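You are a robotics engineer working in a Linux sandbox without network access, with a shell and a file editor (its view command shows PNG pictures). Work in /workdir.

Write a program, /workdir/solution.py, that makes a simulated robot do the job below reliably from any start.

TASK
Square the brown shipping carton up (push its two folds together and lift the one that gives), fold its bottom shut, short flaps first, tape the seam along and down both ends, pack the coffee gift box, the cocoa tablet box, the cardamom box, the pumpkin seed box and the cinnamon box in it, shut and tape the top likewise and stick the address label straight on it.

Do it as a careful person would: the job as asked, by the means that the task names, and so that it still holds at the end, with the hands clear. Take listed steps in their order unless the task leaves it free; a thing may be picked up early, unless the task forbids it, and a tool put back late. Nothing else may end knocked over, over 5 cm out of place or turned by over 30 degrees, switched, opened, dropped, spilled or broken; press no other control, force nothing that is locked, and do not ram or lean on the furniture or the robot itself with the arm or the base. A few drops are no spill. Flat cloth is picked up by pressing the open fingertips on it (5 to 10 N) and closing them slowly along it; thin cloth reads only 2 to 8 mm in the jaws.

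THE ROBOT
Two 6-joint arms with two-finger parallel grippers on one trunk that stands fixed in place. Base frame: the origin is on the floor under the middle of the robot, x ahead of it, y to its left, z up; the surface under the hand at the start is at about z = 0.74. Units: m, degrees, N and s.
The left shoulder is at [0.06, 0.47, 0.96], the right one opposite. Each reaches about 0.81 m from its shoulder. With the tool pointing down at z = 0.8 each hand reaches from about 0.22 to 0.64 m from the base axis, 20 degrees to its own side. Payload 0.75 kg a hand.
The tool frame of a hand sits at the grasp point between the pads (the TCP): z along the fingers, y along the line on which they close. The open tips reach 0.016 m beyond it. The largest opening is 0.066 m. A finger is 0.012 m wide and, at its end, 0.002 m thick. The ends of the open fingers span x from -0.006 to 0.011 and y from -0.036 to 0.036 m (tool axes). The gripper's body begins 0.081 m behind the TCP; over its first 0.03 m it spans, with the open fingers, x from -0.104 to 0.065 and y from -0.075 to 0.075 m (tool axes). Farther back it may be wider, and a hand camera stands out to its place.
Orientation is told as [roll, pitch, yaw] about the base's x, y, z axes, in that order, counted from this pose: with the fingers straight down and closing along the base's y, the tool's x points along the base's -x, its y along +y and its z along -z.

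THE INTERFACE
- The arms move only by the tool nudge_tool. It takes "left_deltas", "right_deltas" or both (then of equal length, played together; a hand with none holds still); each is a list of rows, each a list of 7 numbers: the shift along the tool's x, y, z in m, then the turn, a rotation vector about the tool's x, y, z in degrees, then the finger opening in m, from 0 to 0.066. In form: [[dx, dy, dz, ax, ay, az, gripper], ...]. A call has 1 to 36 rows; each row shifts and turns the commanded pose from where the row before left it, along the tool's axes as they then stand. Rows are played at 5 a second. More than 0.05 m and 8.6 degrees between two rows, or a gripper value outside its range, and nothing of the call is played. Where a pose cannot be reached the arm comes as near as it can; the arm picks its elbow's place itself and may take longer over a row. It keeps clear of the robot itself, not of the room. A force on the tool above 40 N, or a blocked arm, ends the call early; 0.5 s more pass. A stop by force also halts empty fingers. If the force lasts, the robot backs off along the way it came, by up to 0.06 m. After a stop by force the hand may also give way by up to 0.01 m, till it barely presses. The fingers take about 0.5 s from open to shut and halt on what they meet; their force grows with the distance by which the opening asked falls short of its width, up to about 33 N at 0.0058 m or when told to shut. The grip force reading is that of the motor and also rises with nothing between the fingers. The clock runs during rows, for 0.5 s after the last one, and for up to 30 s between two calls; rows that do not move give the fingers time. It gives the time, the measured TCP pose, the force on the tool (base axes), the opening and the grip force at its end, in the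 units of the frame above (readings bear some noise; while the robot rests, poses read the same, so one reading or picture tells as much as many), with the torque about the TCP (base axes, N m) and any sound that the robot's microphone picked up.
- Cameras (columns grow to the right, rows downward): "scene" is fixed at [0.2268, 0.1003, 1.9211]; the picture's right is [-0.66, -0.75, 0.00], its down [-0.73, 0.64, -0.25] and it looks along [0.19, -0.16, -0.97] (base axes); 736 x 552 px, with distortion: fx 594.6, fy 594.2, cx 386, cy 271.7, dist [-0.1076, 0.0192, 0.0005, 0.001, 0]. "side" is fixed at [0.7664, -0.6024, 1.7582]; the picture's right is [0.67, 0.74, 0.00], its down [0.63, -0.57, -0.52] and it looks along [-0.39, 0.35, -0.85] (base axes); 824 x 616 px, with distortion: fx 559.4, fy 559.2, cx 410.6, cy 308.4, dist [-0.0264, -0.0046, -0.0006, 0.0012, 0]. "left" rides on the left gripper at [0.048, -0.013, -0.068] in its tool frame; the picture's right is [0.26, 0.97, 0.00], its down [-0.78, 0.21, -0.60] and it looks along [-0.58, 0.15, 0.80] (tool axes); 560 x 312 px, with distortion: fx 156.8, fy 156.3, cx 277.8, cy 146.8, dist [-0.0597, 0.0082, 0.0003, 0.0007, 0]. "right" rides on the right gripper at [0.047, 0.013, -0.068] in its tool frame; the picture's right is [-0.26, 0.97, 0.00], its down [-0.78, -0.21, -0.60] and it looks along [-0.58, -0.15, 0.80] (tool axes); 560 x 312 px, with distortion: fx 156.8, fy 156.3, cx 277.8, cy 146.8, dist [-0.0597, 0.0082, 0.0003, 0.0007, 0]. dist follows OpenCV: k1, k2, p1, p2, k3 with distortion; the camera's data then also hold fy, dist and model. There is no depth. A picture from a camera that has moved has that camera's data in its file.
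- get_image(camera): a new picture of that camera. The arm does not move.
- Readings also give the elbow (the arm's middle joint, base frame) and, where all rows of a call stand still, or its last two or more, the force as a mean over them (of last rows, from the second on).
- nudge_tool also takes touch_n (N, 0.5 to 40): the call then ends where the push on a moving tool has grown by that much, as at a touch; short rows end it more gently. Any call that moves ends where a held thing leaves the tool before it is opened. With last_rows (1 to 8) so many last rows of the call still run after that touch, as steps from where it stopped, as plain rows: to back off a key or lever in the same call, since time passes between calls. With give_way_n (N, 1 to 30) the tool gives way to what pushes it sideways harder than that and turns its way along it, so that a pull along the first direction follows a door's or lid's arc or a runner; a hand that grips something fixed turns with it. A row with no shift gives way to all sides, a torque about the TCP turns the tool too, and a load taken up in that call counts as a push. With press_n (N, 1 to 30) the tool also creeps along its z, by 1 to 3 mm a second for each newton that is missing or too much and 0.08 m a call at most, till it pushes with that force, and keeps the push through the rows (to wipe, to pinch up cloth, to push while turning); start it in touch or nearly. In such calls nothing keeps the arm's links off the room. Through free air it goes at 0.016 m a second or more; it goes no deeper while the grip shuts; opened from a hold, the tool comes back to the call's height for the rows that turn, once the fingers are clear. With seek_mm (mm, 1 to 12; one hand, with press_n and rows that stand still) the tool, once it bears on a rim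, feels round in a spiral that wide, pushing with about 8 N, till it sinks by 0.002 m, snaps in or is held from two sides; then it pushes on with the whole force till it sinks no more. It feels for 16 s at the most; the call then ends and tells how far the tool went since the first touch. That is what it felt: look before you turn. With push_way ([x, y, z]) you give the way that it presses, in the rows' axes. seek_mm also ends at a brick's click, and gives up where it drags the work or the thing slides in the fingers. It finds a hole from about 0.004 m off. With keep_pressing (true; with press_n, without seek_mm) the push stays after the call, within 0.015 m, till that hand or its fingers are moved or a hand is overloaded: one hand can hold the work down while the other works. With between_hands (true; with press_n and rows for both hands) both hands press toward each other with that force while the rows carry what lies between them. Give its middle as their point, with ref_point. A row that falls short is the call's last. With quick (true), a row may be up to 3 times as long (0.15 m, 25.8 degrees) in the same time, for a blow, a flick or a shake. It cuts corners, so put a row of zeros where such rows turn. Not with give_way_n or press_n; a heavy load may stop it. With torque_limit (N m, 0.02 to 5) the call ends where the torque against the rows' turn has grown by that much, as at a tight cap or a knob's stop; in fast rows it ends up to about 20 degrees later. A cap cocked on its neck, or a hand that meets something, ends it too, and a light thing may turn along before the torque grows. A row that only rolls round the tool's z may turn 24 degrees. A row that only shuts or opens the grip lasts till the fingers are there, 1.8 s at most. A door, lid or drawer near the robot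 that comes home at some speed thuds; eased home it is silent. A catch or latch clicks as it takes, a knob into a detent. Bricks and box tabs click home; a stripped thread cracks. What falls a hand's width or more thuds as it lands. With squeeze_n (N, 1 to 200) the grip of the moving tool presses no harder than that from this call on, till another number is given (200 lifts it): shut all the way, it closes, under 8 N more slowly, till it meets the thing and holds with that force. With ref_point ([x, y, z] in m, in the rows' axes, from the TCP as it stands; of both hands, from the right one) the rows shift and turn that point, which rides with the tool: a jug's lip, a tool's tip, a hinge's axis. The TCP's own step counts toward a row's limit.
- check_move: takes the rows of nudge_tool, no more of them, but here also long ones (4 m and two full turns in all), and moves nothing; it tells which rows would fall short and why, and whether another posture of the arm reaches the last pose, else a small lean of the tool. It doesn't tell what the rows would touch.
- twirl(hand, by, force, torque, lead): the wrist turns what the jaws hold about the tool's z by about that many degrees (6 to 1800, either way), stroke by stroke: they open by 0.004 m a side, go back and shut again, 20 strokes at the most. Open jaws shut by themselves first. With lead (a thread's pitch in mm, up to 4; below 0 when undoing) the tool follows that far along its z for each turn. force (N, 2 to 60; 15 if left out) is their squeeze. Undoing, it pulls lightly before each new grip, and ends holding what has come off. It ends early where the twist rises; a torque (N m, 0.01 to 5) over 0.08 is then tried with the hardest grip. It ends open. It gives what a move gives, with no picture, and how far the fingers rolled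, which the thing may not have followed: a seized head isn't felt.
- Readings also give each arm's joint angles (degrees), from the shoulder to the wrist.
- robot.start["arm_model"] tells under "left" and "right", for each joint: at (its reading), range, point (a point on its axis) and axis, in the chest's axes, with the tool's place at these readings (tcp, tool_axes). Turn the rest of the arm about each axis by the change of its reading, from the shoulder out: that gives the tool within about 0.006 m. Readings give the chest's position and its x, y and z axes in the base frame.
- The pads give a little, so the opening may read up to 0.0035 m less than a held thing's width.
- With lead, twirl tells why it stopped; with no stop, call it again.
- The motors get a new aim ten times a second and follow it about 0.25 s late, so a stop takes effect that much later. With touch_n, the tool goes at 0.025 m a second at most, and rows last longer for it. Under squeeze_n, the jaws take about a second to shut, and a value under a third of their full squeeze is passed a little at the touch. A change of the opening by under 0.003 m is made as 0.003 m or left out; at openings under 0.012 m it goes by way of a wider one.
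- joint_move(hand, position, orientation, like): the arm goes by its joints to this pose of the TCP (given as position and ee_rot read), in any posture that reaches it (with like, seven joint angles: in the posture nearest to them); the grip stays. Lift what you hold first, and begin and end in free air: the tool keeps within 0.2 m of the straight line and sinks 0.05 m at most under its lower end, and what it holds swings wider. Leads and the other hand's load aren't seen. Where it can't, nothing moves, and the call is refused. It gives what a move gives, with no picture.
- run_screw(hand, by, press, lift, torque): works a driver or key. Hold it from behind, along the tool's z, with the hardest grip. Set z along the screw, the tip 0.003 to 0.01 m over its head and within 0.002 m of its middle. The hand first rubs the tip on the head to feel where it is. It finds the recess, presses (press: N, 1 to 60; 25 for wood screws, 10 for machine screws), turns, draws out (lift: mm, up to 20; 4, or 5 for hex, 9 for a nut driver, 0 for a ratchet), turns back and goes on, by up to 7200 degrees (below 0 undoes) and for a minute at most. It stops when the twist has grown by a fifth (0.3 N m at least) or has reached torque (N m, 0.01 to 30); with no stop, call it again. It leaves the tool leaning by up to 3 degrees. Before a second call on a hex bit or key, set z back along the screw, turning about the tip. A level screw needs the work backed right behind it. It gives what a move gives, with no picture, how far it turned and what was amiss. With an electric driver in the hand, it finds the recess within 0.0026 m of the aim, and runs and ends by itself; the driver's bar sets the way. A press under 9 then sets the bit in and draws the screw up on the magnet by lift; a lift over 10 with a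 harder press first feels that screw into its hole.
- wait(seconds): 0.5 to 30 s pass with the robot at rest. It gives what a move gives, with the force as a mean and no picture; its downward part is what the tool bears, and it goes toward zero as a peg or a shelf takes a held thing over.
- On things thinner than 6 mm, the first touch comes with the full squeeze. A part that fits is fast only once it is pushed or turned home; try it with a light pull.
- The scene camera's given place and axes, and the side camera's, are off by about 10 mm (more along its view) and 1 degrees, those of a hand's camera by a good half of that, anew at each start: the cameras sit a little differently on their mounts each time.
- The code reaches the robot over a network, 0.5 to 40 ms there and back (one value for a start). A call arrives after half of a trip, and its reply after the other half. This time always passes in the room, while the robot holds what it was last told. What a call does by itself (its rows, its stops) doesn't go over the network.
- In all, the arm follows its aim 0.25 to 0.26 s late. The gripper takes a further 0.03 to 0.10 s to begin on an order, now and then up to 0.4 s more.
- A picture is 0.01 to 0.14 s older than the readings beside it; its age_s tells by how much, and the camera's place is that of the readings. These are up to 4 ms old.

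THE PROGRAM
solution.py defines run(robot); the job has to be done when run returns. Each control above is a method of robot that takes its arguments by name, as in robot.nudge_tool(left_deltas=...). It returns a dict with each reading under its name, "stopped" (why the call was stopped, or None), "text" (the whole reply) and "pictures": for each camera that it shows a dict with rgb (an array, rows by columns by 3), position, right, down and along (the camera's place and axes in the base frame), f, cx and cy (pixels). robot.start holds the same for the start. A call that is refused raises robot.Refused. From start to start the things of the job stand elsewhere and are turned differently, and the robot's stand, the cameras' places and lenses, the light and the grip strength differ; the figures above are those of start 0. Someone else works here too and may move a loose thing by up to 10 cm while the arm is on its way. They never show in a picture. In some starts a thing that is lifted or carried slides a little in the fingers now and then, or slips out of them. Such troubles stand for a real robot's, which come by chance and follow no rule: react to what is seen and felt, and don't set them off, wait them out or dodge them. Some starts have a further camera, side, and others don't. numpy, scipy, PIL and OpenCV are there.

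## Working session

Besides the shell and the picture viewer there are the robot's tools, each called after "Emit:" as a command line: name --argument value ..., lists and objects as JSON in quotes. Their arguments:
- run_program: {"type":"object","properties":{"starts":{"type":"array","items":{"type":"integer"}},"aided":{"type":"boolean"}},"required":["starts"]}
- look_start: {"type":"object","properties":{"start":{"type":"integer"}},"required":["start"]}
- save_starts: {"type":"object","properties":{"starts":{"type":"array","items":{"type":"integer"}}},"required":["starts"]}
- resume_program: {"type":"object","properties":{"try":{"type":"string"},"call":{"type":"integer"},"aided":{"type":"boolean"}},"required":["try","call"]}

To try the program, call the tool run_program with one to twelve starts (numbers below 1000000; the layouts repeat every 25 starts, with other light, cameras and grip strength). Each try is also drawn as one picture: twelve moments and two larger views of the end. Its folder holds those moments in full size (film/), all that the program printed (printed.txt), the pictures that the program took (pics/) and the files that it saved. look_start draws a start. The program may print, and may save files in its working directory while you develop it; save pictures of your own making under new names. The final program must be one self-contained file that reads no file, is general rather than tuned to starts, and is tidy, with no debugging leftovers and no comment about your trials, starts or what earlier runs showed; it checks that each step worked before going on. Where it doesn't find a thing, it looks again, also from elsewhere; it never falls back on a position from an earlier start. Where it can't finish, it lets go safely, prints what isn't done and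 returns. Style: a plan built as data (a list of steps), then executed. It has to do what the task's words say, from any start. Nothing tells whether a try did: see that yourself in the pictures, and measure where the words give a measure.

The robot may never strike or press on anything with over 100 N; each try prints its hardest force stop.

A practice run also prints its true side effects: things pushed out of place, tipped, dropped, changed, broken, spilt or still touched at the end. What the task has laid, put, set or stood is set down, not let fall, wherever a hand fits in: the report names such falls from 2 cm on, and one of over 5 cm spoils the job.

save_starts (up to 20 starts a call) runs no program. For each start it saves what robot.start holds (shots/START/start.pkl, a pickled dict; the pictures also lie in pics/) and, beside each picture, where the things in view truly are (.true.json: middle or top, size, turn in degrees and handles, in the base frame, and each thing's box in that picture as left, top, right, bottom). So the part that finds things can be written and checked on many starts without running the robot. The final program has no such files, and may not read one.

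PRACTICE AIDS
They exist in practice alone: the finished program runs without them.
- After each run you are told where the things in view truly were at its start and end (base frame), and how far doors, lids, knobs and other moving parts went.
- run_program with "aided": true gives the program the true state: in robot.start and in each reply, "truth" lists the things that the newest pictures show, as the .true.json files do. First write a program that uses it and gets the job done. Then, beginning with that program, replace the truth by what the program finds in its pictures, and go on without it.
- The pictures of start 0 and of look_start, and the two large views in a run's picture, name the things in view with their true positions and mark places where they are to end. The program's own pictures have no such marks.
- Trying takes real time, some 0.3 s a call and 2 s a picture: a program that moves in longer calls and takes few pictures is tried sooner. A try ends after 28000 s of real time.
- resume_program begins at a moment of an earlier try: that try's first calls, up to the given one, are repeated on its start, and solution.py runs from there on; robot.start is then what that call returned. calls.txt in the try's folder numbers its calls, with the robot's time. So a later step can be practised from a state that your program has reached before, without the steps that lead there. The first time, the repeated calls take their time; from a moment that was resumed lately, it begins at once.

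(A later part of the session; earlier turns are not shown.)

```bash
cd /workdir; cat src/a_geometry.py src/b_motion.py
```

```text
"""Assembles a flat shipping carton, packs five boxes in it, tapes it shut and labels it.

Lengths are in metres and angles in degrees, in the robot's base frame.
"""
import re
from collections import namedtuple
from functools import partial

import cv2
import numpy as np
from scipy import ndimage
from scipy.optimize import least_squares
from scipy.spatial import cKDTree
from scipy.spatial.transform import Rotation

# --------------------------------------------------------------------------- geometry

X, Y, Z = np.eye(3)
DOWN = np.diag([-1.0, 1.0, -1.0])  # tool axes with the fingers straight down
TABLE = 0.74
TIP = 0.016  # the fingertips reach this far beyond the tool's centre point
OPEN = 0.066

Pose = namedtuple("Pose", "p R gap", defaults=(None, None))  # None keeps that part as it is


class Trouble(Exception):
    """A step did not work."""


def require(condition, complaint):
    if not condition:
        raise Trouble(complaint)


def vec(*values):
    return np.array(values, float)


def norm(v):
    return float(np.linalg.norm(v))


def unit(v):
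    return np.asarray(v, float) / norm(v)


def sin(angle):
    return np.sin(np.radians(angle))


def cos(angle):
    return np.cos(np.radians(angle))


def tan(angle):
    return np.tan(np.radians(angle))


def wrap(angle, period=360):
    return (angle + period / 2) % period - period / 2


def heading(yaw):
    return vec(cos(yaw), sin(yaw), 0)


def yaw_of(v):
    return float(np.degrees(np.arctan2(v[1], v[0])))


def flat(p):
    return vec(p[0], p[1], 0)


def rot_x(a):
    return np.array([[1, 0, 0], [0, cos(a), -sin(a)], [0, sin(a), cos(a)]])


def rot_y(a):
    return np.array([[cos(a), 0, sin(a)], [0, 1, 0], [-sin(a), 0, cos(a)]])


def rot_z(a):
    return np.array([[cos(a), -sin(a), 0], [sin(a), cos(a), 0], [0, 0, 1]])


def rotvec(R):
    return Rotation.from_matrix(R).as_rotvec(degrees=True)


def rotation(v):
    return cv2.Rodrigues(np.radians(np.asarray(v, float)))[0]


def aim(z, x=None, y=None):
    """Tool axes with the fingers along z and the tool's x (or y) as near as can be to x (or y)."""
    z = unit(z)
    if y is None:
        y = np.cross(z, x)
    y = unit(y - z * (z @ y))
    return np.column_stack([np.cross(y, z), y, z])


def pointing(yaw, pitch, flip=1):
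    """Tool axes pointing toward yaw and pitch below level, the fingers side by side."""
    return aim(heading(yaw) * cos(pitch) - Z * sin(pitch), y=flip * heading(yaw + 90))


def tips_at(point, R, gap=None):
    return Pose(point - TIP * R[:, 2], R, gap)


def backed(pose, distance, gap=None):
    """The pose drawn back along its fingers."""
    return Pose(pose.p - distance * pose.R[:, 2], pose.R, pose.gap if gap is None else gap)


def shifted(pose, offset, gap=None):
    return Pose(pose.p + offset, pose.R, pose.gap if gap is None else gap)


def between(a, b, share):
    return Pose(a.p + (b.p - a.p) * share, a.R @ rotation(rotvec(a.R.T @ b.R) * share), b.gap)


def ramp(value, low, high):
    return np.clip((value - low) / (high - low), 0, 1)


def grid(*ranges):
    return np.stack(np.meshgrid(*ranges, indexing="ij"), -1).reshape(-1, len(ranges))


def block(centre, axes, half):
    """A cuboid as four rows: its centre and its three half edges."""
    return np.vstack([centre, (axes * half).T])


def span(low, high):
    return block(np.add(low, high) / 2, np.eye(3), np.abs(np.subtract(high, low)) / 2)


def placed(blocks, origin, axes):
    blocks = np.asarray(blocks) @ axes.T
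    blocks[:, 0] += origin
    return blocks


class Guess:
    """Numbers that pictures are to pin down, and how far off they may be beforehand."""

    def __init__(self, value, spread):
        self.value, self.prior, self.spread = vec(*value), vec(*value), vec(*spread)


# --------------------------------------------------------------------------- arms

SIDES = ("left", "right")
JOINT_MIN = vec(-175, -104, 2, -175, -105, -175)
JOINT_MAX = vec(175, 70, 178, 175, 126, 175)
ELBOW = vec(0.06, 0, 0.3)  # from the shoulder, with the upper arm upright
FOREARM = 0.3
HAND = 0.1997  # from the wrist to the tool's centre point
REACH = 0.565  # the wrist is kept this near to the shoulder
FRICTION = vec(0.15, 0.8, 0.36, 0.12, 0.17, 0.2)  # how far each joint trails its command
SAG_WRIST = vec(0, 2.7, 0.8, 0, 0, 0)  # how far it sags for each metre of lever to the wrist
SAG_HAND = vec(0, 0.7, 1.0, 1.8, 1.5, 0)  # and from there to the fingers
GIVE = vec(0.32, 0.32, 0.17, 0.72, 0.3, 3)  # how far it gives for each newton metre
ROWS_PER_CALL = 36
Posture = namedtuple("Posture", "q gap", defaults=(OPEN,))
PARKED = Posture((-30, -40, 120, 0, 90, 0))  # out of the scene camera's view of the table


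def hand_blocks(gap):
    """Fingers, then the body of a hand, in the tool's axes."""
    fingers = [span((-wide, way * gap / 2, start), (wide, way * (gap / 2 + thick), end)) for way in (1, -1)
               for wide, thick, start, end in ((0.011, 0.008, 0, TIP), (0.019, 0.018, -0.025, 0), (0.029, 0.028, -0.08, -0.025))]
    return np.array(fingers + [span((-0.025, -0.075, -0.107), (0.025, 0.075, -0.081)),
                               span((-0.113, -0.023, -0.145), (-0.04, 0.023, -0.098)),
                               span((0.03, -0.03, -0.1), (0.065, 0.03, -0.075)),
                               span((-0.045, -0.03, -0.235), (0.035, 0.03, -0.1))])


def link_block(start, end, across, half):
    return block((start + end) / 2, aim(end - start, y=across), (half, half, norm(end - start) / 2 + half))


class Arm:
    """One arm: its kinematics, its readings and what it has been told."""

    def __init__(self, side):
        self.side = side
        self.sign = 1 if side == "right" else -1
        self.shoulder = vec(0.06, -0.47 * self.sign, 0.96)
        self.offsets = Guess([0] * 6, [1.5, 1, 1.5, 2.5, 2.5, 2.5])  # of the joints from their readings
        self.seat = Guess([0] * 6, [0.007, 0.007, 0.004, 0.25, 0.25, 0.01])  # shift and tilt of the shoulder
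        self.mount = Guess([0] * 6, [0.004, 0.004, 0.006, 0.6, 0.6, 0.6])  # shift and turn of the hand camera
        self.told = self.q = self.gap = self.squeeze = None  # as read
        self.goal_q = self.goal_gap = None  # where it is meant to be
        self.sent = None  # the commanded pose that brings it there
        self.way = np.zeros(6)  # in which sense each joint moved last
        self.trim = np.zeros(6)  # what a load adds to the joints' sag
        self.adrift = False  # whether the robot's command may differ from the one sent

    def read(self, reply):
        angles = Rotation.from_euler("xyz", reply[self.side + "_ee_rot"], degrees=True)
        self.told = Pose(vec(*reply[self.side + "_position"]), angles.as_matrix() @ DOWN)
        self.q = np.delete(vec(*reply[self.side + "_joint angles"]), 2)
        self.gap, self.squeeze = reply[self.side + "_finger_gap"], reply[self.side + "_grip_force"]

    @property
    def pose(self):
        return self.corrected(self.told, self.q)

    @property
    def goal(self):
        return self.pose_at(self.goal_q, self.goal_gap)

    @property
    def tips(self):
        return self.pose.p + TIP * self.pose.R[:, 2]

    @property
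    def lag(self):
        """How far the tool stands off its goal, which is how hard it presses."""
        return self.pose.p - self.goal.p

    def ideal(self, q):
        """Elbow, wrist and tool points from the shoulder, the tool's axes and the joints' axes of a faultless arm."""
        s = self.sign
        turret = rot_z(s * q[0])
        forearm = turret @ rot_y(q[1] + q[2])
        twisted = forearm @ rot_z(s * q[3])
        R = twisted @ rot_y(q[4]) @ rot_z(s * q[5])
        elbow = turret @ rot_y(q[1]) @ ELBOW
        wrist = elbow + FOREARM * forearm[:, 2]
        axes = np.array([s * Z, turret[:, 1], turret[:, 1], s * forearm[:, 2], twisted[:, 1], s * R[:, 2]])
        return np.array([elbow, wrist, wrist + HAND * R[:, 2]]), R, axes

    def links(self, q):
        """Elbow, wrist and tool points and the tool's axes when the joints read q."""
        points, R, _ = self.ideal(q + self.offsets.value)
        tilt = rotation(self.seat.value[3:])
        return points @ tilt.T + self.shoulder + self.seat.value[:3], tilt @ R

    def pose_at(self, q, gap=None):
        points, R = self.links(q)
        return Pose(points[2], R, gap)

    def corrected(self, told, q):
        (points, R, _), real = self.ideal(q), self.pose_at(q)
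        return Pose(real.p + told.p - self.shoulder - points[2], real.R @ R.T @ told.R)

    def blocks(self, q, gap):
        """The hand's blocks, then forearm and upper arm."""
        (elbow, wrist, tool), R = self.links(q)
        across = heading(self.sign * q[0] + 90)
        return np.vstack([placed(hand_blocks(gap), tool, R),
                          [link_block(elbow, wrist, across, 0.033), link_block(self.shoulder, elbow, across, 0.04)]])

    def reach(self, pose):
        return norm(pose.p - HAND * pose.R[:, 2] - self.shoulder - self.seat.value[:3])

    def eased(self, pose):
        """The pose, leaned about its fingertips as far toward the shoulder as it takes to reach it."""
        if self.reach(pose) <= REACH:
            return pose
        fingers, length = pose.R[:, 2], HAND + TIP
        tips = pose.p + TIP * fingers
        ray = tips - self.shoulder - self.seat.value[:3]
        most = np.arccos(min((ray @ ray + length ** 2 - REACH ** 2) / (2 * norm(ray) * length), 1))
        lean = np.degrees(np.arccos(fingers @ unit(ray)) - most)
        return tips_at(tips, rotation(lean * unit(np.cross(fingers, ray))) @ pose.R, pose.gap)

    def joints_for(self, pose, near=None):
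        """Joint readings for the pose, with the wrist nearest to near or least twisted; None if it is too far away."""
        s, tilt = self.sign, rotation(self.seat.value[3:])
        w = (pose.p - HAND * pose.R[:, 2] - self.shoulder - self.seat.value[:3]) @ tilt
        upper, slant = norm(ELBOW), np.degrees(np.arctan2(ELBOW[0], ELBOW[2]))
        c = (w @ w - upper ** 2 - FOREARM ** 2) / (2 * upper * FOREARM)
        if abs(c) > 1:
            return None
        bend = np.degrees(np.arccos(c))
        lean = np.degrees(np.arctan2(np.hypot(w[0], w[1]), w[2])
                          - np.arctan2(FOREARM * sin(bend), upper + FOREARM * c))
        M = (tilt @ rot_z(yaw_of(w)) @ rot_y(lean + bend)).T @ pose.R
        twist, roll = yaw_of(M[:, 2]), yaw_of((-M[2, 0], M[2, 1]))
        pitch = np.degrees(np.arccos(np.clip(M[2, 2], -1, 1)))
        arm = (s * yaw_of(w), lean - slant, bend + slant)
        both = (vec(*arm, s * twist, pitch, s * roll), vec(*arm, s * twist + 180, -pitch, s * roll + 180))
        return min((wrap(q - self.offsets.value) for q in both),
                   key=lambda q: abs(q[3]) + 10 * max(-35 - q[4], 0) if near is None else np.abs(wrap(q - near))[3:].sum())

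    def along_line(self, start, end, q, count):
        """Joint readings from q on, in so many steps along the straight way between two poses."""
        angles = [q]
        for share in np.arange(1, count + 1) / count:
            angles.append(self.joints_for(between(start, end, share), angles[-1]))
            require(within_limits(angles[-1]), f"the {self.side} arm cannot follow the way to {end.p.round(2)}")
        return np.array(angles)

    def ways_along(self, path):
        """With the wrist bent either way: how far the joints keep off their limits along the poses, and the first posture."""
        path = [self.eased(pose) for pose in path]
        q = self.joints_for(path[0])
        for angles in ([q], [self.joints_for(path[0], wrap(q + (0, 0, 0, 180, -2 * q[4], 180)))]):
            for pose in path[1:]:
                angles.append(angles[-1] + wrap(self.joints_for(pose, angles[-1]) - angles[-1]))
            yield np.minimum(angles - JOINT_MIN, JOINT_MAX - angles)[:, 3:].min(), Posture(tuple(angles[0]), path[0].gap)

    def start_of(self, path):
        return max(self.ways_along(path))[1]

    def can_reach(self, pose, margin=4, reach=0.585):
        return self.reach(pose) < reach and within_limits(self.joints_for(pose), margin)

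    def pushing(self, pose, force):
        """The pose to aim at so that the fingertips push with that force when they are held in the pose."""
        q = self.joints_for(self.eased(pose), self.goal_q)
        (elbow, wrist, tool), R, axes = self.ideal(q)
        levers = tool + TIP * R[:, 2] - np.array([0 * Z, 0 * Z, elbow, wrist, wrist, wrist])
        return self.pose_at(q + GIVE * (np.cross(axes, levers) @ force), pose.gap)

    def command_for(self, q, way):
        """The pose to command so that the soft joints come to rest at q."""
        (elbow, wrist, tool), _, axes = self.ideal(q)
        hubs = np.array([0 * Z, 0 * Z, elbow, wrist, wrist, wrist])
        lift = SAG_WRIST * np.cross(axes, wrist - hubs)[:, 2] + SAG_HAND * np.cross(axes, tool - wrist)[:, 2]
        points, R, _ = self.ideal(np.clip(q + lift + FRICTION * way + self.trim, JOINT_MIN + 0.5, JOINT_MAX - 0.5))
        return Pose(self.shoulder + points[2], R)

    def row_to(self, q, gap):
        """The next row of a nudge, which takes the arm on to the joint angles q."""
        self.way = np.clip(self.way + (q - self.goal_q) / 0.15, -1, 1)
        self.goal_q, self.goal_gap = q, gap
        new, old = self.command_for(q, self.way), self.sent
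        shift, turn = old.R.T @ (new.p - old.p), rotvec(old.R.T @ new.R)
        shift *= min(1, 0.049 / max(norm(shift), 1e-9))
        turn *= min(1, 8.5 / max(norm(turn), 1e-9))
        self.sent = Pose(old.p + old.R @ shift, old.R @ rotation(turn))
        return [*map(float, shift), *map(float, turn), float(np.clip(gap, 0, OPEN))]

    def rest_where_it_is(self, gap):
        """After a stop the robot's command is the pose at which it stands."""
        self.goal_q, self.goal_gap, self.sent, self.adrift = self.q, gap, self.told, True


def within_limits(q, margin=0):
    return q is not None and bool((q > JOINT_MIN + margin).all() and (q < JOINT_MAX - margin).all())


class Rig:
    """Moves both arms along paths of poses."""

    def __init__(self, robot):
        self.robot = robot
        self.arms = {side: Arm(side) for side in SIDES}
        self.left, self.right = self.arms.values()
        self.sounds = []
        for arm in self.arms.values():
            arm.read(robot.start)
            arm.rest_where_it_is(OPEN)

    def call(self, name, **arguments):
        reply = getattr(self.robot, name)(**arguments)
        if "left_position" in reply:
            for arm in self.arms.values():
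                arm.read(reply)
        for heard in re.findall(r"heard: (.*)", reply["text"]):
            self.sounds += re.findall(r"\w+", heard)
        for side in re.findall(r"(left|right) hand out of reach", reply["text"]):
            self.arms[side].adrift = True
        return reply

    def anchor(self, side):
        """Tell an arm in free air its pose outright, as rows only ever add to the pose commanded before."""
        arm = self.arms[side]
        if arm.adrift or np.abs(arm.goal_q - arm.q).max() > 8:
            pose = arm.command_for(arm.goal_q, arm.way)
            angles = Rotation.from_matrix(pose.R @ DOWN).as_euler("xyz", degrees=True)
            try:
                self.call("joint_move", hand=side, position=pose.p.tolist(), orientation=angles.tolist(),
                          like=np.insert(arm.goal_q, 2, 0).tolist())
                arm.sent, arm.adrift = pose, False
            except self.robot.Refused:
                pass

    def leap(self, arm, posture):
        """Go to a posture through a straight wrist, where rows would leave open which way it bends."""
        arm.goal_q = vec(*posture.q)
        self.anchor(arm.side)
        require(np.abs(arm.goal_q - arm.q).max() < 15, f"the {arm.side} arm has not come to its posture")

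    def plan(self, paths, step, turn, by_joints):
        """Joint angles and finger openings, row by row, for paths that both arms follow together."""
        rows = {side: [] for side in paths}
        here = {side: (self.arms[side].goal, self.arms[side].goal_q) for side in paths}
        for index in range(max(map(len, paths.values()))):
            legs, count = {}, 1
            for side, path in paths.items():
                arm, (start, q0) = self.arms[side], here[side]
                end = path[min(index, len(path) - 1)]
                if isinstance(end, Posture):
                    end, q1 = arm.pose_at(vec(*end.q), end.gap), vec(*end.q)
                else:
                    end = arm.eased(Pose(*(old if new is None else new for old, new in zip(start, end))))
                    q1 = arm.joints_for(end)
                require(not by_joints or within_limits(q1), f"the {side} arm cannot reach {end.p.round(2)}")
                samples = [arm.pose_at(q) for q in np.linspace(q0, q1, 13)] if by_joints else [start, end]
                pace = max(max(norm(b.p - a.p) / step, norm(rotvec(a.R.T @ b.R)) / turn)
                           for a, b in zip(samples, samples[1:]))
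                count = max(count, int(np.ceil(max(pace * (len(samples) - 1), by_joints and np.abs(q1 - q0).max() / 12))))
                legs[side] = start, end, q0, q1
            for count in (count, 2 * count, 3 * count):
                parts = {side: np.linspace(q0, q1, count + 1) if by_joints else self.arms[side].along_line(start, end, q0, count)
                         for side, (start, end, q0, q1) in legs.items()}
                fastest = max(np.abs(np.diff(part, axis=0)).max() for part in parts.values())
                if fastest < 16:
                    break
            require(fastest < 60, "a wrist cannot follow its way")
            for side, (_, end, _, _) in legs.items():
                rows[side] += [(q, end.gap) for q in parts[side][1:]]
                here[side] = end, parts[side][-1]
        return rows

    def play(self, rows):
        """Play planned rows; returns why the robot stopped, or None."""
        while len(next(iter(rows.values()))):
            deltas = {side + "_deltas": [self.arms[side].row_to(*row) for row in part[:ROWS_PER_CALL]]
                      for side, part in rows.items()}
            stopped, done = self.call("nudge_tool", **deltas)["stopped"], ROWS_PER_CALL
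            if stopped:
                at = re.search(r"row (\d+)", stopped)
                done = min(int(at.group(1)) if at else done, len(next(iter(deltas.values()))))
                for side, part in rows.items():
                    self.arms[side].rest_where_it_is(part[max(done - 1, 0)][1])
                if "left the tool" not in stopped:
                    return stopped
                rows = {side: part[:done] + part[max(done - 1, 0):] for side, part in rows.items()}
            rows = {side: part[done:] for side, part in rows.items()}
        return None

    def move(self, left=None, right=None, step=0.025, turn=6, rest=1, by_joints=False):
        """Move to a pose or through a list of poses, by at most step and turn a row, and rest some rows."""
        paths = {side: path if isinstance(path, list) else [path]
                 for side, path in zip(SIDES, (left, right)) if path is not None}
        rows = self.plan(paths, step, turn, by_joints)
        return self.play({side: part + part[-1:] * rest for side, part in rows.items()})

    def swing(self, left=None, right=None):
        """Move through free air by the joints."""
        stopped = self.move(left, right, step=0.04, turn=8, rest=2, by_joints=True)
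        require(not stopped, f"an arm was stopped on its way: {stopped}")
        for side, path in zip(SIDES, (left, right)):
            if path is not None:
                self.anchor(side)

    def move_one(self, arm, path, **pace):
        return self.move(**{arm.side: path}, **pace)

    def swing_one(self, arm, path):
        self.swing(**{arm.side: path})

    def follow(self, pairs, **pace):
        """Move both hands through a list of pairs of poses."""
        return self.move(*map(list, zip(*pairs)), **pace)

    def back_off(self, distance, gap=None):
        self.move(*(backed(arm.goal, distance, gap) for arm in self.arms.values()))

    def grip(self, rest=4, **gaps):
        self.move(**{side: Pose(None, None, gap) for side, gap in gaps.items()}, rest=rest)

    def settle(self, *sides, tries=2):
        """In free air, take out what the arms stand off their goals."""
        for side in sides or SIDES:
            self.anchor(side)
        for _ in range(tries):
            rows = {}
            for side in sides or SIDES:
                arm = self.arms[side]
                error = arm.goal_q - arm.q
                if norm(arm.lag) > 0.0015 or np.abs(error[3:]).max() > 0.7:
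                    arm.trim = np.clip(arm.trim + error, -4, 4)
                    arm.way = np.where(np.abs(error) > 0.12, np.sign(error), arm.way)
                    rows[side] = [(arm.goal_q, arm.goal_gap)] * 2
            if rows:
                self.play(rows)
```

```bash
cd /workdir; cat src/e_job.py src/f_square.py src/z_plan.py
```

```text
# --------------------------------------------------------------------------- the job and its survey

SURVEY = ((0, 35, 75, 55, 80, 115), (-5, 10, 120, 65, 80, -30), (50, 45, 45, 0, 95, 15),
          (45, 0, 130, 25, 10, -20), (80, 55, 30, -45, 105, -100), (80, 5, 125, -65, 55, -75))
FOUND = 0.55  # this share of a thing's outline or look has to match
CROSS = np.array([Z, X + Z, Z - X])  # the middle and both ends of a block's top
Taken = namedtuple("Taken", "arm name pose")


class Job:
    """The robot and what is known of the things."""
    site = property(lambda self: self.carton.site)

    def __init__(self, robot):
        self.rig = Rig(robot)
        self.eyes = Eyes(self.rig)
        self.near_edge = None  # of the table
        self.carton = None
        self.loose = {"tape gun": Shape(lying_gun, ("red", "not red"), (0.45, 0, 0), LOOSE),
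                      "address label": Shape(lying_label, ("white", "not white"), (0.45, 0, 0), LOOSE),
                      **{name: Shape(partial(lying_box, box.size), ("not table", "table"), (0.45, 0, 0), LOOSE)
                         for name, box in BOXES.items()}}  # what lies on the table
        self.looks = {}  # of the boxes' tops
        self.taken = None  # which arm holds which of these, and in what pose it took it
        self.stroke = None  # of the tape gun

    def obstacles(self, names):
        """The blocks that those loose things take up; the label stands for its feeder."""
        bulk = {"address label": standing_feeder, "tape gun": partial(lying_gun, blocks=GUN_BULK)}
        return np.vstack([np.zeros((0, 4, 3))] + [bulk.get(name, self.loose[name].build)(*self.loose[name].value) for name in names])

    def room_for(self, site, left=None, right=None, margin=0.015):
        """The nearest site to that one where the carton, and hands in those poses, are in reach and clear of the loose things."""
        hands = [(arm, pose) for arm, pose in zip(self.rig.arms.values(), (left, right)) if pose]
        blocks = np.vstack([Carton(site).blocks] + [placed(hand_blocks(pose.gap), pose.p, pose.R) for _, pose in hands])
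        shifts = grid(np.arange(-0.08, 0.035, 0.01), np.arange(-0.08, 0.145, 0.01), [0])
        shifts = shifts[site.centre[0] + shifts[:, 0] > self.near_edge + 0.075]
        strain = vec(*(sum(max(arm.reach(shifted(pose, shift)) - REACH, 0) for arm, pose in hands) for shift in shifts))
        room = np.minimum(clearance(blocks, np.vstack([self.obstacles(self.loose), [PLATE]]), shifts), margin)
        return site._replace(centre=site.centre + shifts[np.argmin(np.linalg.norm(shifts * (1.5, 1, 1), axis=1) + 3 * strain - 10 * room)])

    def inspect(self, *shapes, far=0.12, turn=32):
        """Look at the carton from both hands and from above, and keep the shape that suits best; returns the view from above."""
        self.rig.swing(*(Pose(vec(0.29, -0.02 - 0.33 * arm.sign, 1.09), rot_z(68 * arm.sign) @ DOWN, OPEN)
                         for arm in self.rig.arms.values()))
        views = [self.eyes.look(camera) for camera in ("scene", *SIDES)]

        def suits(shape):
            search(views[0], shape, around(shape, far, 0.01, turn, 4), 0.01)
            sightings = fit([(view, shape) for view in views], [shape, *(view.guesses[-1] for view in views[1:])], (10, 5, 3))
            report(self, shape, views, sightings)
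            return match(sightings)

        merits = [suits(shape) for shape in shapes]
        require(max(merits) > 0.4, "the carton does not look as it should")
        self.carton = shapes[np.argmax(merits)]
        self.update(views[0])
        return views[0]

    def glance(self, flaps=SHUT):
        """Follow up from above where the standing carton has slid to; returns the view, if the carton shows in it."""
        view, shape = self.eyes.look(), Carton(self.site, flaps, 1, 0)
        sightings = fit([(view, shape)], [shape], (16, 8, 3))
        report(self, shape, [view], sightings)
        if match(sightings) > 0.4:
            self.carton = shape
            return view
        return None

    def confirm(self, view, name):
        """Whether the view shows a loose thing about where it is thought to be; puts it where it shows."""
        shape, before = self.loose[name], self.loose[name].value.copy()
        places = around(shape, 0.012, 0.004, 12, 4)
        merit = recognise(view, shape, self.looks[name], places) if name in self.looks else search(view, shape, places, 0.006)
        confirmed(self, name, view, merit)
        put(shape, shape.value if merit > FOUND else before)
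        return merit > FOUND

    def spot(self, view, name, known):
        """Look for a loose thing all over the table, but where the carton and the known things are; returns its match."""
        shape, spots = self.loose[name], partial(spots_of, view, [self.carton.blocks, self.obstacles(known)], self.near_edge)
        if name == "tape gun":
            return search(view, shape, turned(spots("red", 0.78), np.arange(0, 360, 8)), 0.008)
        if name == "address label":
            return search(view, shape, turned(spots("white", 0.815), np.arange(90, 270, 8)), 0.006)
        tops = spots("not table", TABLE + BOXES[name].size[2])
        if name in self.looks:
            return recognise(view, shape, self.looks[name], turned(tops, np.arange(0, 360, 12)))
        return search(view, shape, turned(tops, np.arange(0, 180, 12)), 0.006, BOXES[name].colour)

    def update(self, view, anew=False):
        """Follow up the loose things whose places are in sight, or else all, the clearest first; returns those found."""
        before = {name: shape.value.copy() for name, shape in self.loose.items()}
        sought = [name for name, shape in self.loose.items() if anew or view.shows(shape.blocks[0, 0] + CROSS @ shape.blocks[0, 1:]).all()]
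        found = [name for name in sought if self.confirm(view, name)]
        for least in (0.8, 0.65, FOUND):
            for name in sought:
                if name not in found and self.spot(view, name, found) > least:
                    found.append(name)
        for name, shape in self.loose.items():
            put(shape, shape.value if name in found else before[name])
            if name in found and name in BOXES and name not in self.looks:
                self.looks[name] = top_colours(view, shape, shape.value[None])[0]
        return found

    def hover_over(self, name, arm, grasp, height):
        """Bring the hand over a loose thing, wherever it has been put meanwhile; returns the pose in which to take it."""
        shape, move = self.loose[name], partial(self.rig.swing_one, arm)
        for attempt in range(4):
            move(PARKED)
            self.update(self.eyes.look(), anew=attempt > 0)
            aimed = grasp(shape)
            move([backed(aimed, 0.12), backed(aimed, height)])
            self.rig.settle(arm.side)
            view = self.eyes.look(arm.side)
            if self.confirm(view, name):
                sightings = fit([(view, shape)], [shape], (8, 4, 3))
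                seen(self, name, view, sightings)
                if norm(rotvec(grasp(shape).R.T @ aimed.R)) < 20:
                    return grasp(shape)
            move(backed(aimed, 0.12))
        raise Trouble(f"the {name} is not to be found")


def survey(job):
    """Find the things and, from pictures of them in many postures, the faults of the arms and cameras."""
    rig, eyes = job.rig, job.eyes
    rig.swing(PARKED, PARKED)
    before = eyes.look()
    job.near_edge, job.carton = table_edge(before), Carton(Site(vec(0.45, 0.05, 0), 0, LYING, 2), wall_doubt=0)
    search(before, job.carton, around(job.carton, 0.24, 0.015, 44, 4), 0.012)
    require(match(fit([(before, job.carton)], [job.carton, eyes.scene], (8, 4, 3))) > 0.5, "the flat carton is not to be seen")
    marks = [job.carton] + [job.loose[name] for name in job.update(before, anew=True)]
    views = []
    for side in SIDES:
        for q in SURVEY:
            rig.swing(**{side: Posture(q)})
            views.append(eyes.look(side))
        rig.swing(**{side: PARKED})
    after = eyes.look()
    marks = [shape for shape in marks if match([Sighting(after, shape, 3)]) > 0.8 * match([Sighting(before, shape, 3)])]
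    require(job.carton in marks, "the carton has been moved")
    require(calibrate(job, views, after, marks), "the pictures from the hands do not agree with the one from above")
    job.near_edge = table_edge(after)
    job.update(after, anew=True)


def calibrate(job, views, scene, marks):
    arms, fingers = job.rig.arms.values(), [(view, Fingers()) for view in views]
    fit(fingers, [arm.mount for arm in arms], (22, 12, 5))
    guesses = [job.eyes.scene, *marks, *(guess for arm in arms for guess in (arm.offsets, arm.seat))]
    fit([(view, job.carton) for view in views] + [(scene, shape) for shape in marks], guesses, (36, 20, 10))
    guesses += [arm.mount for arm in arms] + [view.guesses[-1] for view in views]
    sightings = fit([(view, shape) for view in views + [scene] for shape in marks] + fingers, guesses, (6, 3))
    return all(match([s for s in sightings if s.view.arm is arm and s.shape is job.carton]) > 0.5 for arm in arms)


# --------------------------------------------------------------------------- squaring the carton up

AJAR = 15  # so far the lying carton stays open, at least, once its creases have given


def at_flat(site, way, y, z, lean, x=0):
    """The left fingertips (way 1) or the right ones, so far to their own side of the lying carton and over the table."""
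    axes = rot_z(site.yaw)
    return tips_at(site.centre + axes @ vec(x - 0.015, way * y, TABLE + z), axes @ aim(vec(0, -way * sin(lean), -cos(lean)), x=way * Y), 0.04)


def make_room(job):
    """Slide the flat carton to where there is room for the fingers beside its folds."""
    rig, start = job.rig, job.site
    end = job.room_for(start, at_flat(start, 1, LENGTH / 2 + 0.017, 0, 7), at_flat(start, -1, LENGTH / 2 + WIDTH + 0.017, 0, 7), 0.001)
    if start.level != LYING or start.opening > 5 or norm(end.centre - start.centre) < 0.005:
        return

    def pressing(site, z):
        return at_flat(site, 1, 0.06, z, 5), at_flat(site, -1, 0.16, z, 5)

    rig.swing(PARKED, PARKED)
    rig.swing(*pressing(start, 0.12))
    rig.move(*pressing(start, 0.03))
    rig.settle()
    beyond = end._replace(centre=end.centre + 0.008 * unit(end.centre - start.centre))
    rig.follow([pressing(start, -0.002), pressing(beyond, -0.002), pressing(end, 0.03)], step=0.005)
    rig.back_off(0.12)
    job.inspect(Carton(end, wall_doubt=0))
    angles('slid to %s' % mm(end.centre))


def open_carton(job):
    """Push the folds of the flat carton together and lift the right one, so that the creases give."""
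    rig, (origin, yaw, level, opening) = job.rig, job.site
    if level != LYING or opening > AJAR:
        return
    axes, hand, ajar = rot_z(yaw), partial(at_flat, job.site), opening if opening > 5 else 0
    shift = np.clip(origin[1] + 0.06, 0.02, 0.15)  # lets both hands reach when the walls stand
    outward = max(0.335 - (origin + axes @ vec(-0.1, -0.076, 0))[0], 0)  # leaves room for a hand at the near flaps

    def at_folds(out, left_z, right_z, lean=5, angle=ajar):
        return (hand(1, LENGTH / 2 + out, left_z, lean),
                hand(-1, LENGTH / 2 + WIDTH * cos(angle) + out, right_z + WIDTH * sin(angle), lean))

    def opened(angle, x, slack=0):
        slid, share = shift * ramp(angle, 30, 90), ramp(angle, 35, 85)
        return (hand(1, LENGTH / 2 - 0.06 * share * cos(angle) + slack - slid, 0.06 * share * sin(angle), 15 + 23 * share, x),
                hand(-1, LENGTH / 2 + WIDTH * cos(angle) + 0.002 + slid, WIDTH * sin(angle) - 0.02 * share, 15 + 13 * share, x))

    def squeezed(angle, force):
        """Fingers at the table bear on it, or they would ride up over the folds."""
        left, right = at_folds(0.001, 0, 0.001, 15, max(angle, ajar))
        push = force * unit(right.p - left.p)
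        return rig.left.pushing(left, push - 2.5 * Z), rig.right.pushing(right, -push - (0 if angle else 1.5) * Z)

    rig.swing(PARKED, PARKED)
    rig.swing(*at_folds(-0.01, 0.12, 0.12))
    rig.move(*at_folds(-0.005, 0.03, 0.035))
    rig.settle()
    rig.follow([at_folds(0, 0.018, 0.022), at_folds(0.017, 0.015, 0.018), at_folds(0.017, -0.001, -0.002)], step=0.005)
    rig.move(*squeezed(0, 6), step=0.005)
    for force in (21, 27, 32):
        rig.move(*squeezed(0, force), step=0.005, rest=2)
        forces('push')
        apart = norm(rig.left.tips - rig.right.tips)
        require(ajar or apart > LENGTH + WIDTH - 0.012, "the fingers have slipped over the carton's folds")
        rig.follow([squeezed(8, force), squeezed(16, force), squeezed(23, 0.7 * force)], step=0.003)
        forces('lift')
        if ajar or norm(rig.left.tips - rig.right.tips) < apart - 0.0035 or DRY:
            break
        rig.move(*squeezed(0, 8), step=0.005)
    else:
        raise Trouble("the carton's creases do not give")
    rig.follow([opened(angle, outward * ramp(angle, 35, 85)) for angle in (30, 40, 50, 60, 70, 80, 86)], step=0.008)
    forces('wide'); angles('wide')
    rig.follow([opened(angle, outward, 0.02) for angle in (76, 65, 50, 35)], step=0.012)
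    rig.back_off(0.15)
    job.inspect(*(Carton(Site(origin + outward * axes[:, 0], yaw, LYING, angle), wall_doubt=12) for angle in (24, 6)))
    require(job.site.opening > AJAR, "the carton has stayed flat")


def holds_flap(arm):
    return 0.001 < arm.gap < 0.006


def stand_carton_up(job):
    """Take the carton by its upper bottom flap and stand it on its top flaps."""
    rig, (centre, yaw, level, opening) = job.rig, job.site
    if level != LYING:
        return
    origin, axes = centre + TABLE * Z, rot_z(yaw)
    site = Site(vec(0.39, -0.06, 0), 105, ON_FLAPS, 45)
    edge, grip = (LONG_HINGE + FLAP) * X, vec(-0.101, -0.095, SHEET + WIDTH * sin(opening))

    def raised(angle, pitch, gap=0):
        return Pose(origin + axes @ (edge + rot_y(angle) @ (grip - edge)), axes @ rot_y(pitch) @ aim(heading(32), y=-Z), gap)

    def carried(angle, lift):
        """The flap gives under the carton's weight, so the fingers turn ahead of it."""
        pose, share = raised(angle, angle + 7), ramp(angle, 24, 80)
        foot, turn = origin + axes @ edge, site.yaw - 90 - yaw
        shift = flat(site.at(grip[1] + WIDTH * cos(opening), WIDTH / 2, 0) - foot - rot_z(turn) @ (raised(90, 90).p - foot))
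        return Pose(foot + shift * share + rot_z(turn * share) @ (pose.p - foot) + lift * Z, rot_z(turn * share) @ pose.R, 0)

    site, ready = job.room_for(site, right=carried(90, 0.02), margin=0.035), backed(raised(0, 45, OPEN), 0.06)
    rig.swing(right=[shifted(ready, 0.08 * Z), ready])
    rig.settle("right")
    rig.move(right=[raised(0, 45, OPEN), raised(8, 40, 0.05), raised(16, 34, 0.03), raised(24, 32)], step=0.012, rest=4)
    angles('pinch %.4f'%rig.right.gap)
    require(holds_flap(rig.right), "the flap is not between the fingers")
    rig.move(right=[carried(55, 0.02), carried(72, 0.04), carried(90, 0.04)], step=0.015, turn=4, rest=3, by_joints=True)
    angles('hang %s'%mm(site.centre))
    hanging = rig.right.lag[2]
    for lift in np.arange(0.025, -0.011, -0.007):
        rig.move(right=carried(90, lift), step=0.007, rest=0)
        if rig.right.lag[2] > hanging + 0.006:
            break
    angles('up %.3f'%lift)
    rig.grip(right=0.03)
    rig.move(right=backed(rig.right.goal, 0.09))
    job.inspect(*(Carton(site._replace(opening=angle), wall_doubt=8) for angle in (30, 45)), Carton(job.site))
    require(job.site.level == ON_FLAPS, "the carton does not stand")


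def pinching_short_flaps(site, up, gap):
    return [Pose(site.at(way * LENGTH / 2, way * 0.01, up), aim(site.across * sin(tilt) - Z * cos(tilt), x=-site.across), gap)
            for way, tilt in ((1, 12), (-1, 18))]


def pinch_flaps(rig, pinching):
    """Bring both hands down over two standing flaps and close them."""
    rig.swing(*(backed(pose, 0.07) for pose in pinching(0.113, 0.04)))
    rig.settle()
    rig.move(*pinching(0.113, 0.04), step=0.012)
    rig.grip(left=0, right=0)
    require(all(map(holds_flap, rig.arms.values())), "a flap is not between the fingers")


def set_down(rig, pinching):
    rig.move(*pinching(0.106, 0), step=0.005)
    rig.grip(left=0.03, right=0.03)
    rig.back_off(0.07)


def square_carton(job):
    """Hold the carton by its short flaps and bend it past square, as it springs back."""
    rig = job.rig
    if abs(job.site.opening - 90) < 12:
        return
    pinch_flaps(rig, partial(pinching_short_flaps, job.site))
    square = job.room_for(Site(vec(0.41, -0.015, 0), 92, ON_FLAPS))
    past = job.room_for(Site(square.centre, 88, ON_FLAPS, 143))
    stages = [vec(*site.centre, site.yaw, site.opening) for site in (job.site, square, past, square)]
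    for one, other in zip(stages, stages[1:]):
        rig.follow([pinching_short_flaps(Site(v[:3], v[3], ON_FLAPS, v[4]), 0.128, 0) for v in np.linspace(one, other, 5)],
                   step=0.012, turn=5)
        angles('stage')
    set_down(rig, partial(pinching_short_flaps, square))
    job.inspect(*(Carton(square._replace(opening=angle), wall_doubt=8) for angle in (87, 70)))
    require(abs(job.site.opening - 90) < 12, "the carton is not square")


# --------------------------------------------------------------------------- after a mishap

def withdraw(job, arm):
    """Lift a hand clear of the carton; one that carries nothing is opened and drawn back first."""
    if job.taken and job.taken.arm is arm:
        lowest = roller_of(arm.pose)[2] - 0.04 if job.taken.name == "tape gun" else arm.tips[2]
    else:
        job.rig.grip(**{arm.side: min(arm.gap + 0.025, OPEN)})
        job.rig.move_one(arm, backed(arm.goal, 0.025), step=0.008)
        lowest = arm.tips[2]
    job.rig.move_one(arm, shifted(arm.goal, max(1.02 - lowest, 0) * Z), step=0.012)


def put_back(job):
    """Lay down what a hand still holds where it was taken."""
    if not job.taken:
        return
    arm, name, pose = job.taken
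    if name == "tape gun" and holds_gun(arm):
        put_gun_back(job)
    elif name == "address label" or arm.gap > 0.01:
        job.rig.swing_one(arm, shifted(pose, 0.12 * Z, 0))
        job.rig.move_one(arm, pose._replace(gap=0), step=0.008)
        job.rig.move_one(arm, [pose, backed(pose, 0.06), shifted(backed(pose, 0.06), 0.1 * Z)], step=0.008)
    job.taken = None
    arm.trim[:] = 0


def park(job):
    job.rig.swing(*(None if job.taken and job.taken.arm is arm else PARKED for arm in job.rig.arms.values()))


def let_go(job):
    """Get both hands empty and out of the way, as far as that can be done."""
    rig = job.rig
    moves = [partial(withdraw, job, arm) for arm in rig.arms.values() if norm(arm.goal_q - PARKED.q) > 1]
    for move in moves + [partial(put_back, job), partial(park, job)]:
        try:
            move()
        except (Trouble, rig.robot.Refused) as trouble:
            print("While letting go:", trouble)


def review(job):
    """Find out afresh where the carton is and how its flaps stand."""
    require(not job.taken, "a hand is not empty")
    site = job.site
    if site.level == LYING:
        shapes = [Carton(site._replace(opening=angle), wall_doubt=6) for angle in (2, 12, 24)]
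    else:
        shapes = [Carton(site, flaps, 8, 8) for flaps in (UP, (10, 10, 40, 40), (10, 10, 90, 90), SHUT)]
    job.inspect(*shapes, far=0.18, turn=44)
    job.rig.swing(PARKED, PARKED)


# --------------------------------------------------------------------------- the plan

ATTEMPTS = 4
PACKING_SITE = Site(vec(0.4, 0, 0), 157, ON_BOTTOM)
SLOTS = {"coffee gift box": Slot(-0.056, -0.038, 0, 22, (23, -17)),
         "cocoa tablet box": Slot(0.056, -0.038, 0, 22, (0,)),
         "cardamom box": Slot(0.045, 0.036, 0, 20, (6,)),
         "pumpkin seed box": Slot(-0.052, 0.036, 0, 20, (23, -20)),
         "cinnamon box": Slot(-0.052, 0.03, 0.032, 16, (21, -20))}
TAPING = [take_gun, tape_far_end, tape_seam, tape_near_end, put_gun_back, check_tape]

# Each stage begins and ends with empty hands. After a mishap it begins anew, and steps that are done pass by themselves.
PLAN = [("find the things", [survey]),
        ("square the carton up", [make_room, open_carton, stand_carton_up, square_carton]),
        ("fold the bottom's short flaps", [fold_bottom_short_flaps]),
        ("shut and tape the bottom", [partial(move_carton, site=WORK_SITE), fold_long_flaps, *TAPING]),
        ("turn the carton over", [partial(roll_carton, site=Site(vec(0.4, -0.025, 0), 162, ON_END), grip=(-0.025, 0.012)),
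                                  partial(roll_carton, site=PACKING_SITE, grip=(-0.036, 0.025)),
                                  partial(move_carton, site=PACKING_SITE)]),
        *((f"pack the {name}", [partial(pack_box, name=name, slot=slot)]) for name, slot in SLOTS.items()),
        ("shut and tape the top", [partial(move_carton, site=WORK_SITE._replace(level=ON_BOTTOM)),
                                   partial(fold_top_short_flaps, along=0.06), partial(fold_long_flaps, along=0.06), *TAPING]),
        ("stick the label on", [take_label, stick_label]),
        ("rub the label on", [rub_label])]


def carry_out(job, steps):
    """Go through the steps of a stage, anew after each mishap; returns whether they have all worked."""
    for attempt in range(ATTEMPTS):
        try:
            if attempt and survey not in steps:
                review(job)
            for step in steps:
                step(job)
            return True
        except Exception as trouble:
            print("Trouble:", trouble)
            let_go(job)
    return False


def run(robot):
    job = Job(robot)
    for index, (_, steps) in enumerate(PLAN):
        if not carry_out(job, steps):
            print("Not done:", "; ".join(name for name, _ in PLAN[index:]))
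            return
    print("The carton is packed, taped and labelled.")
```

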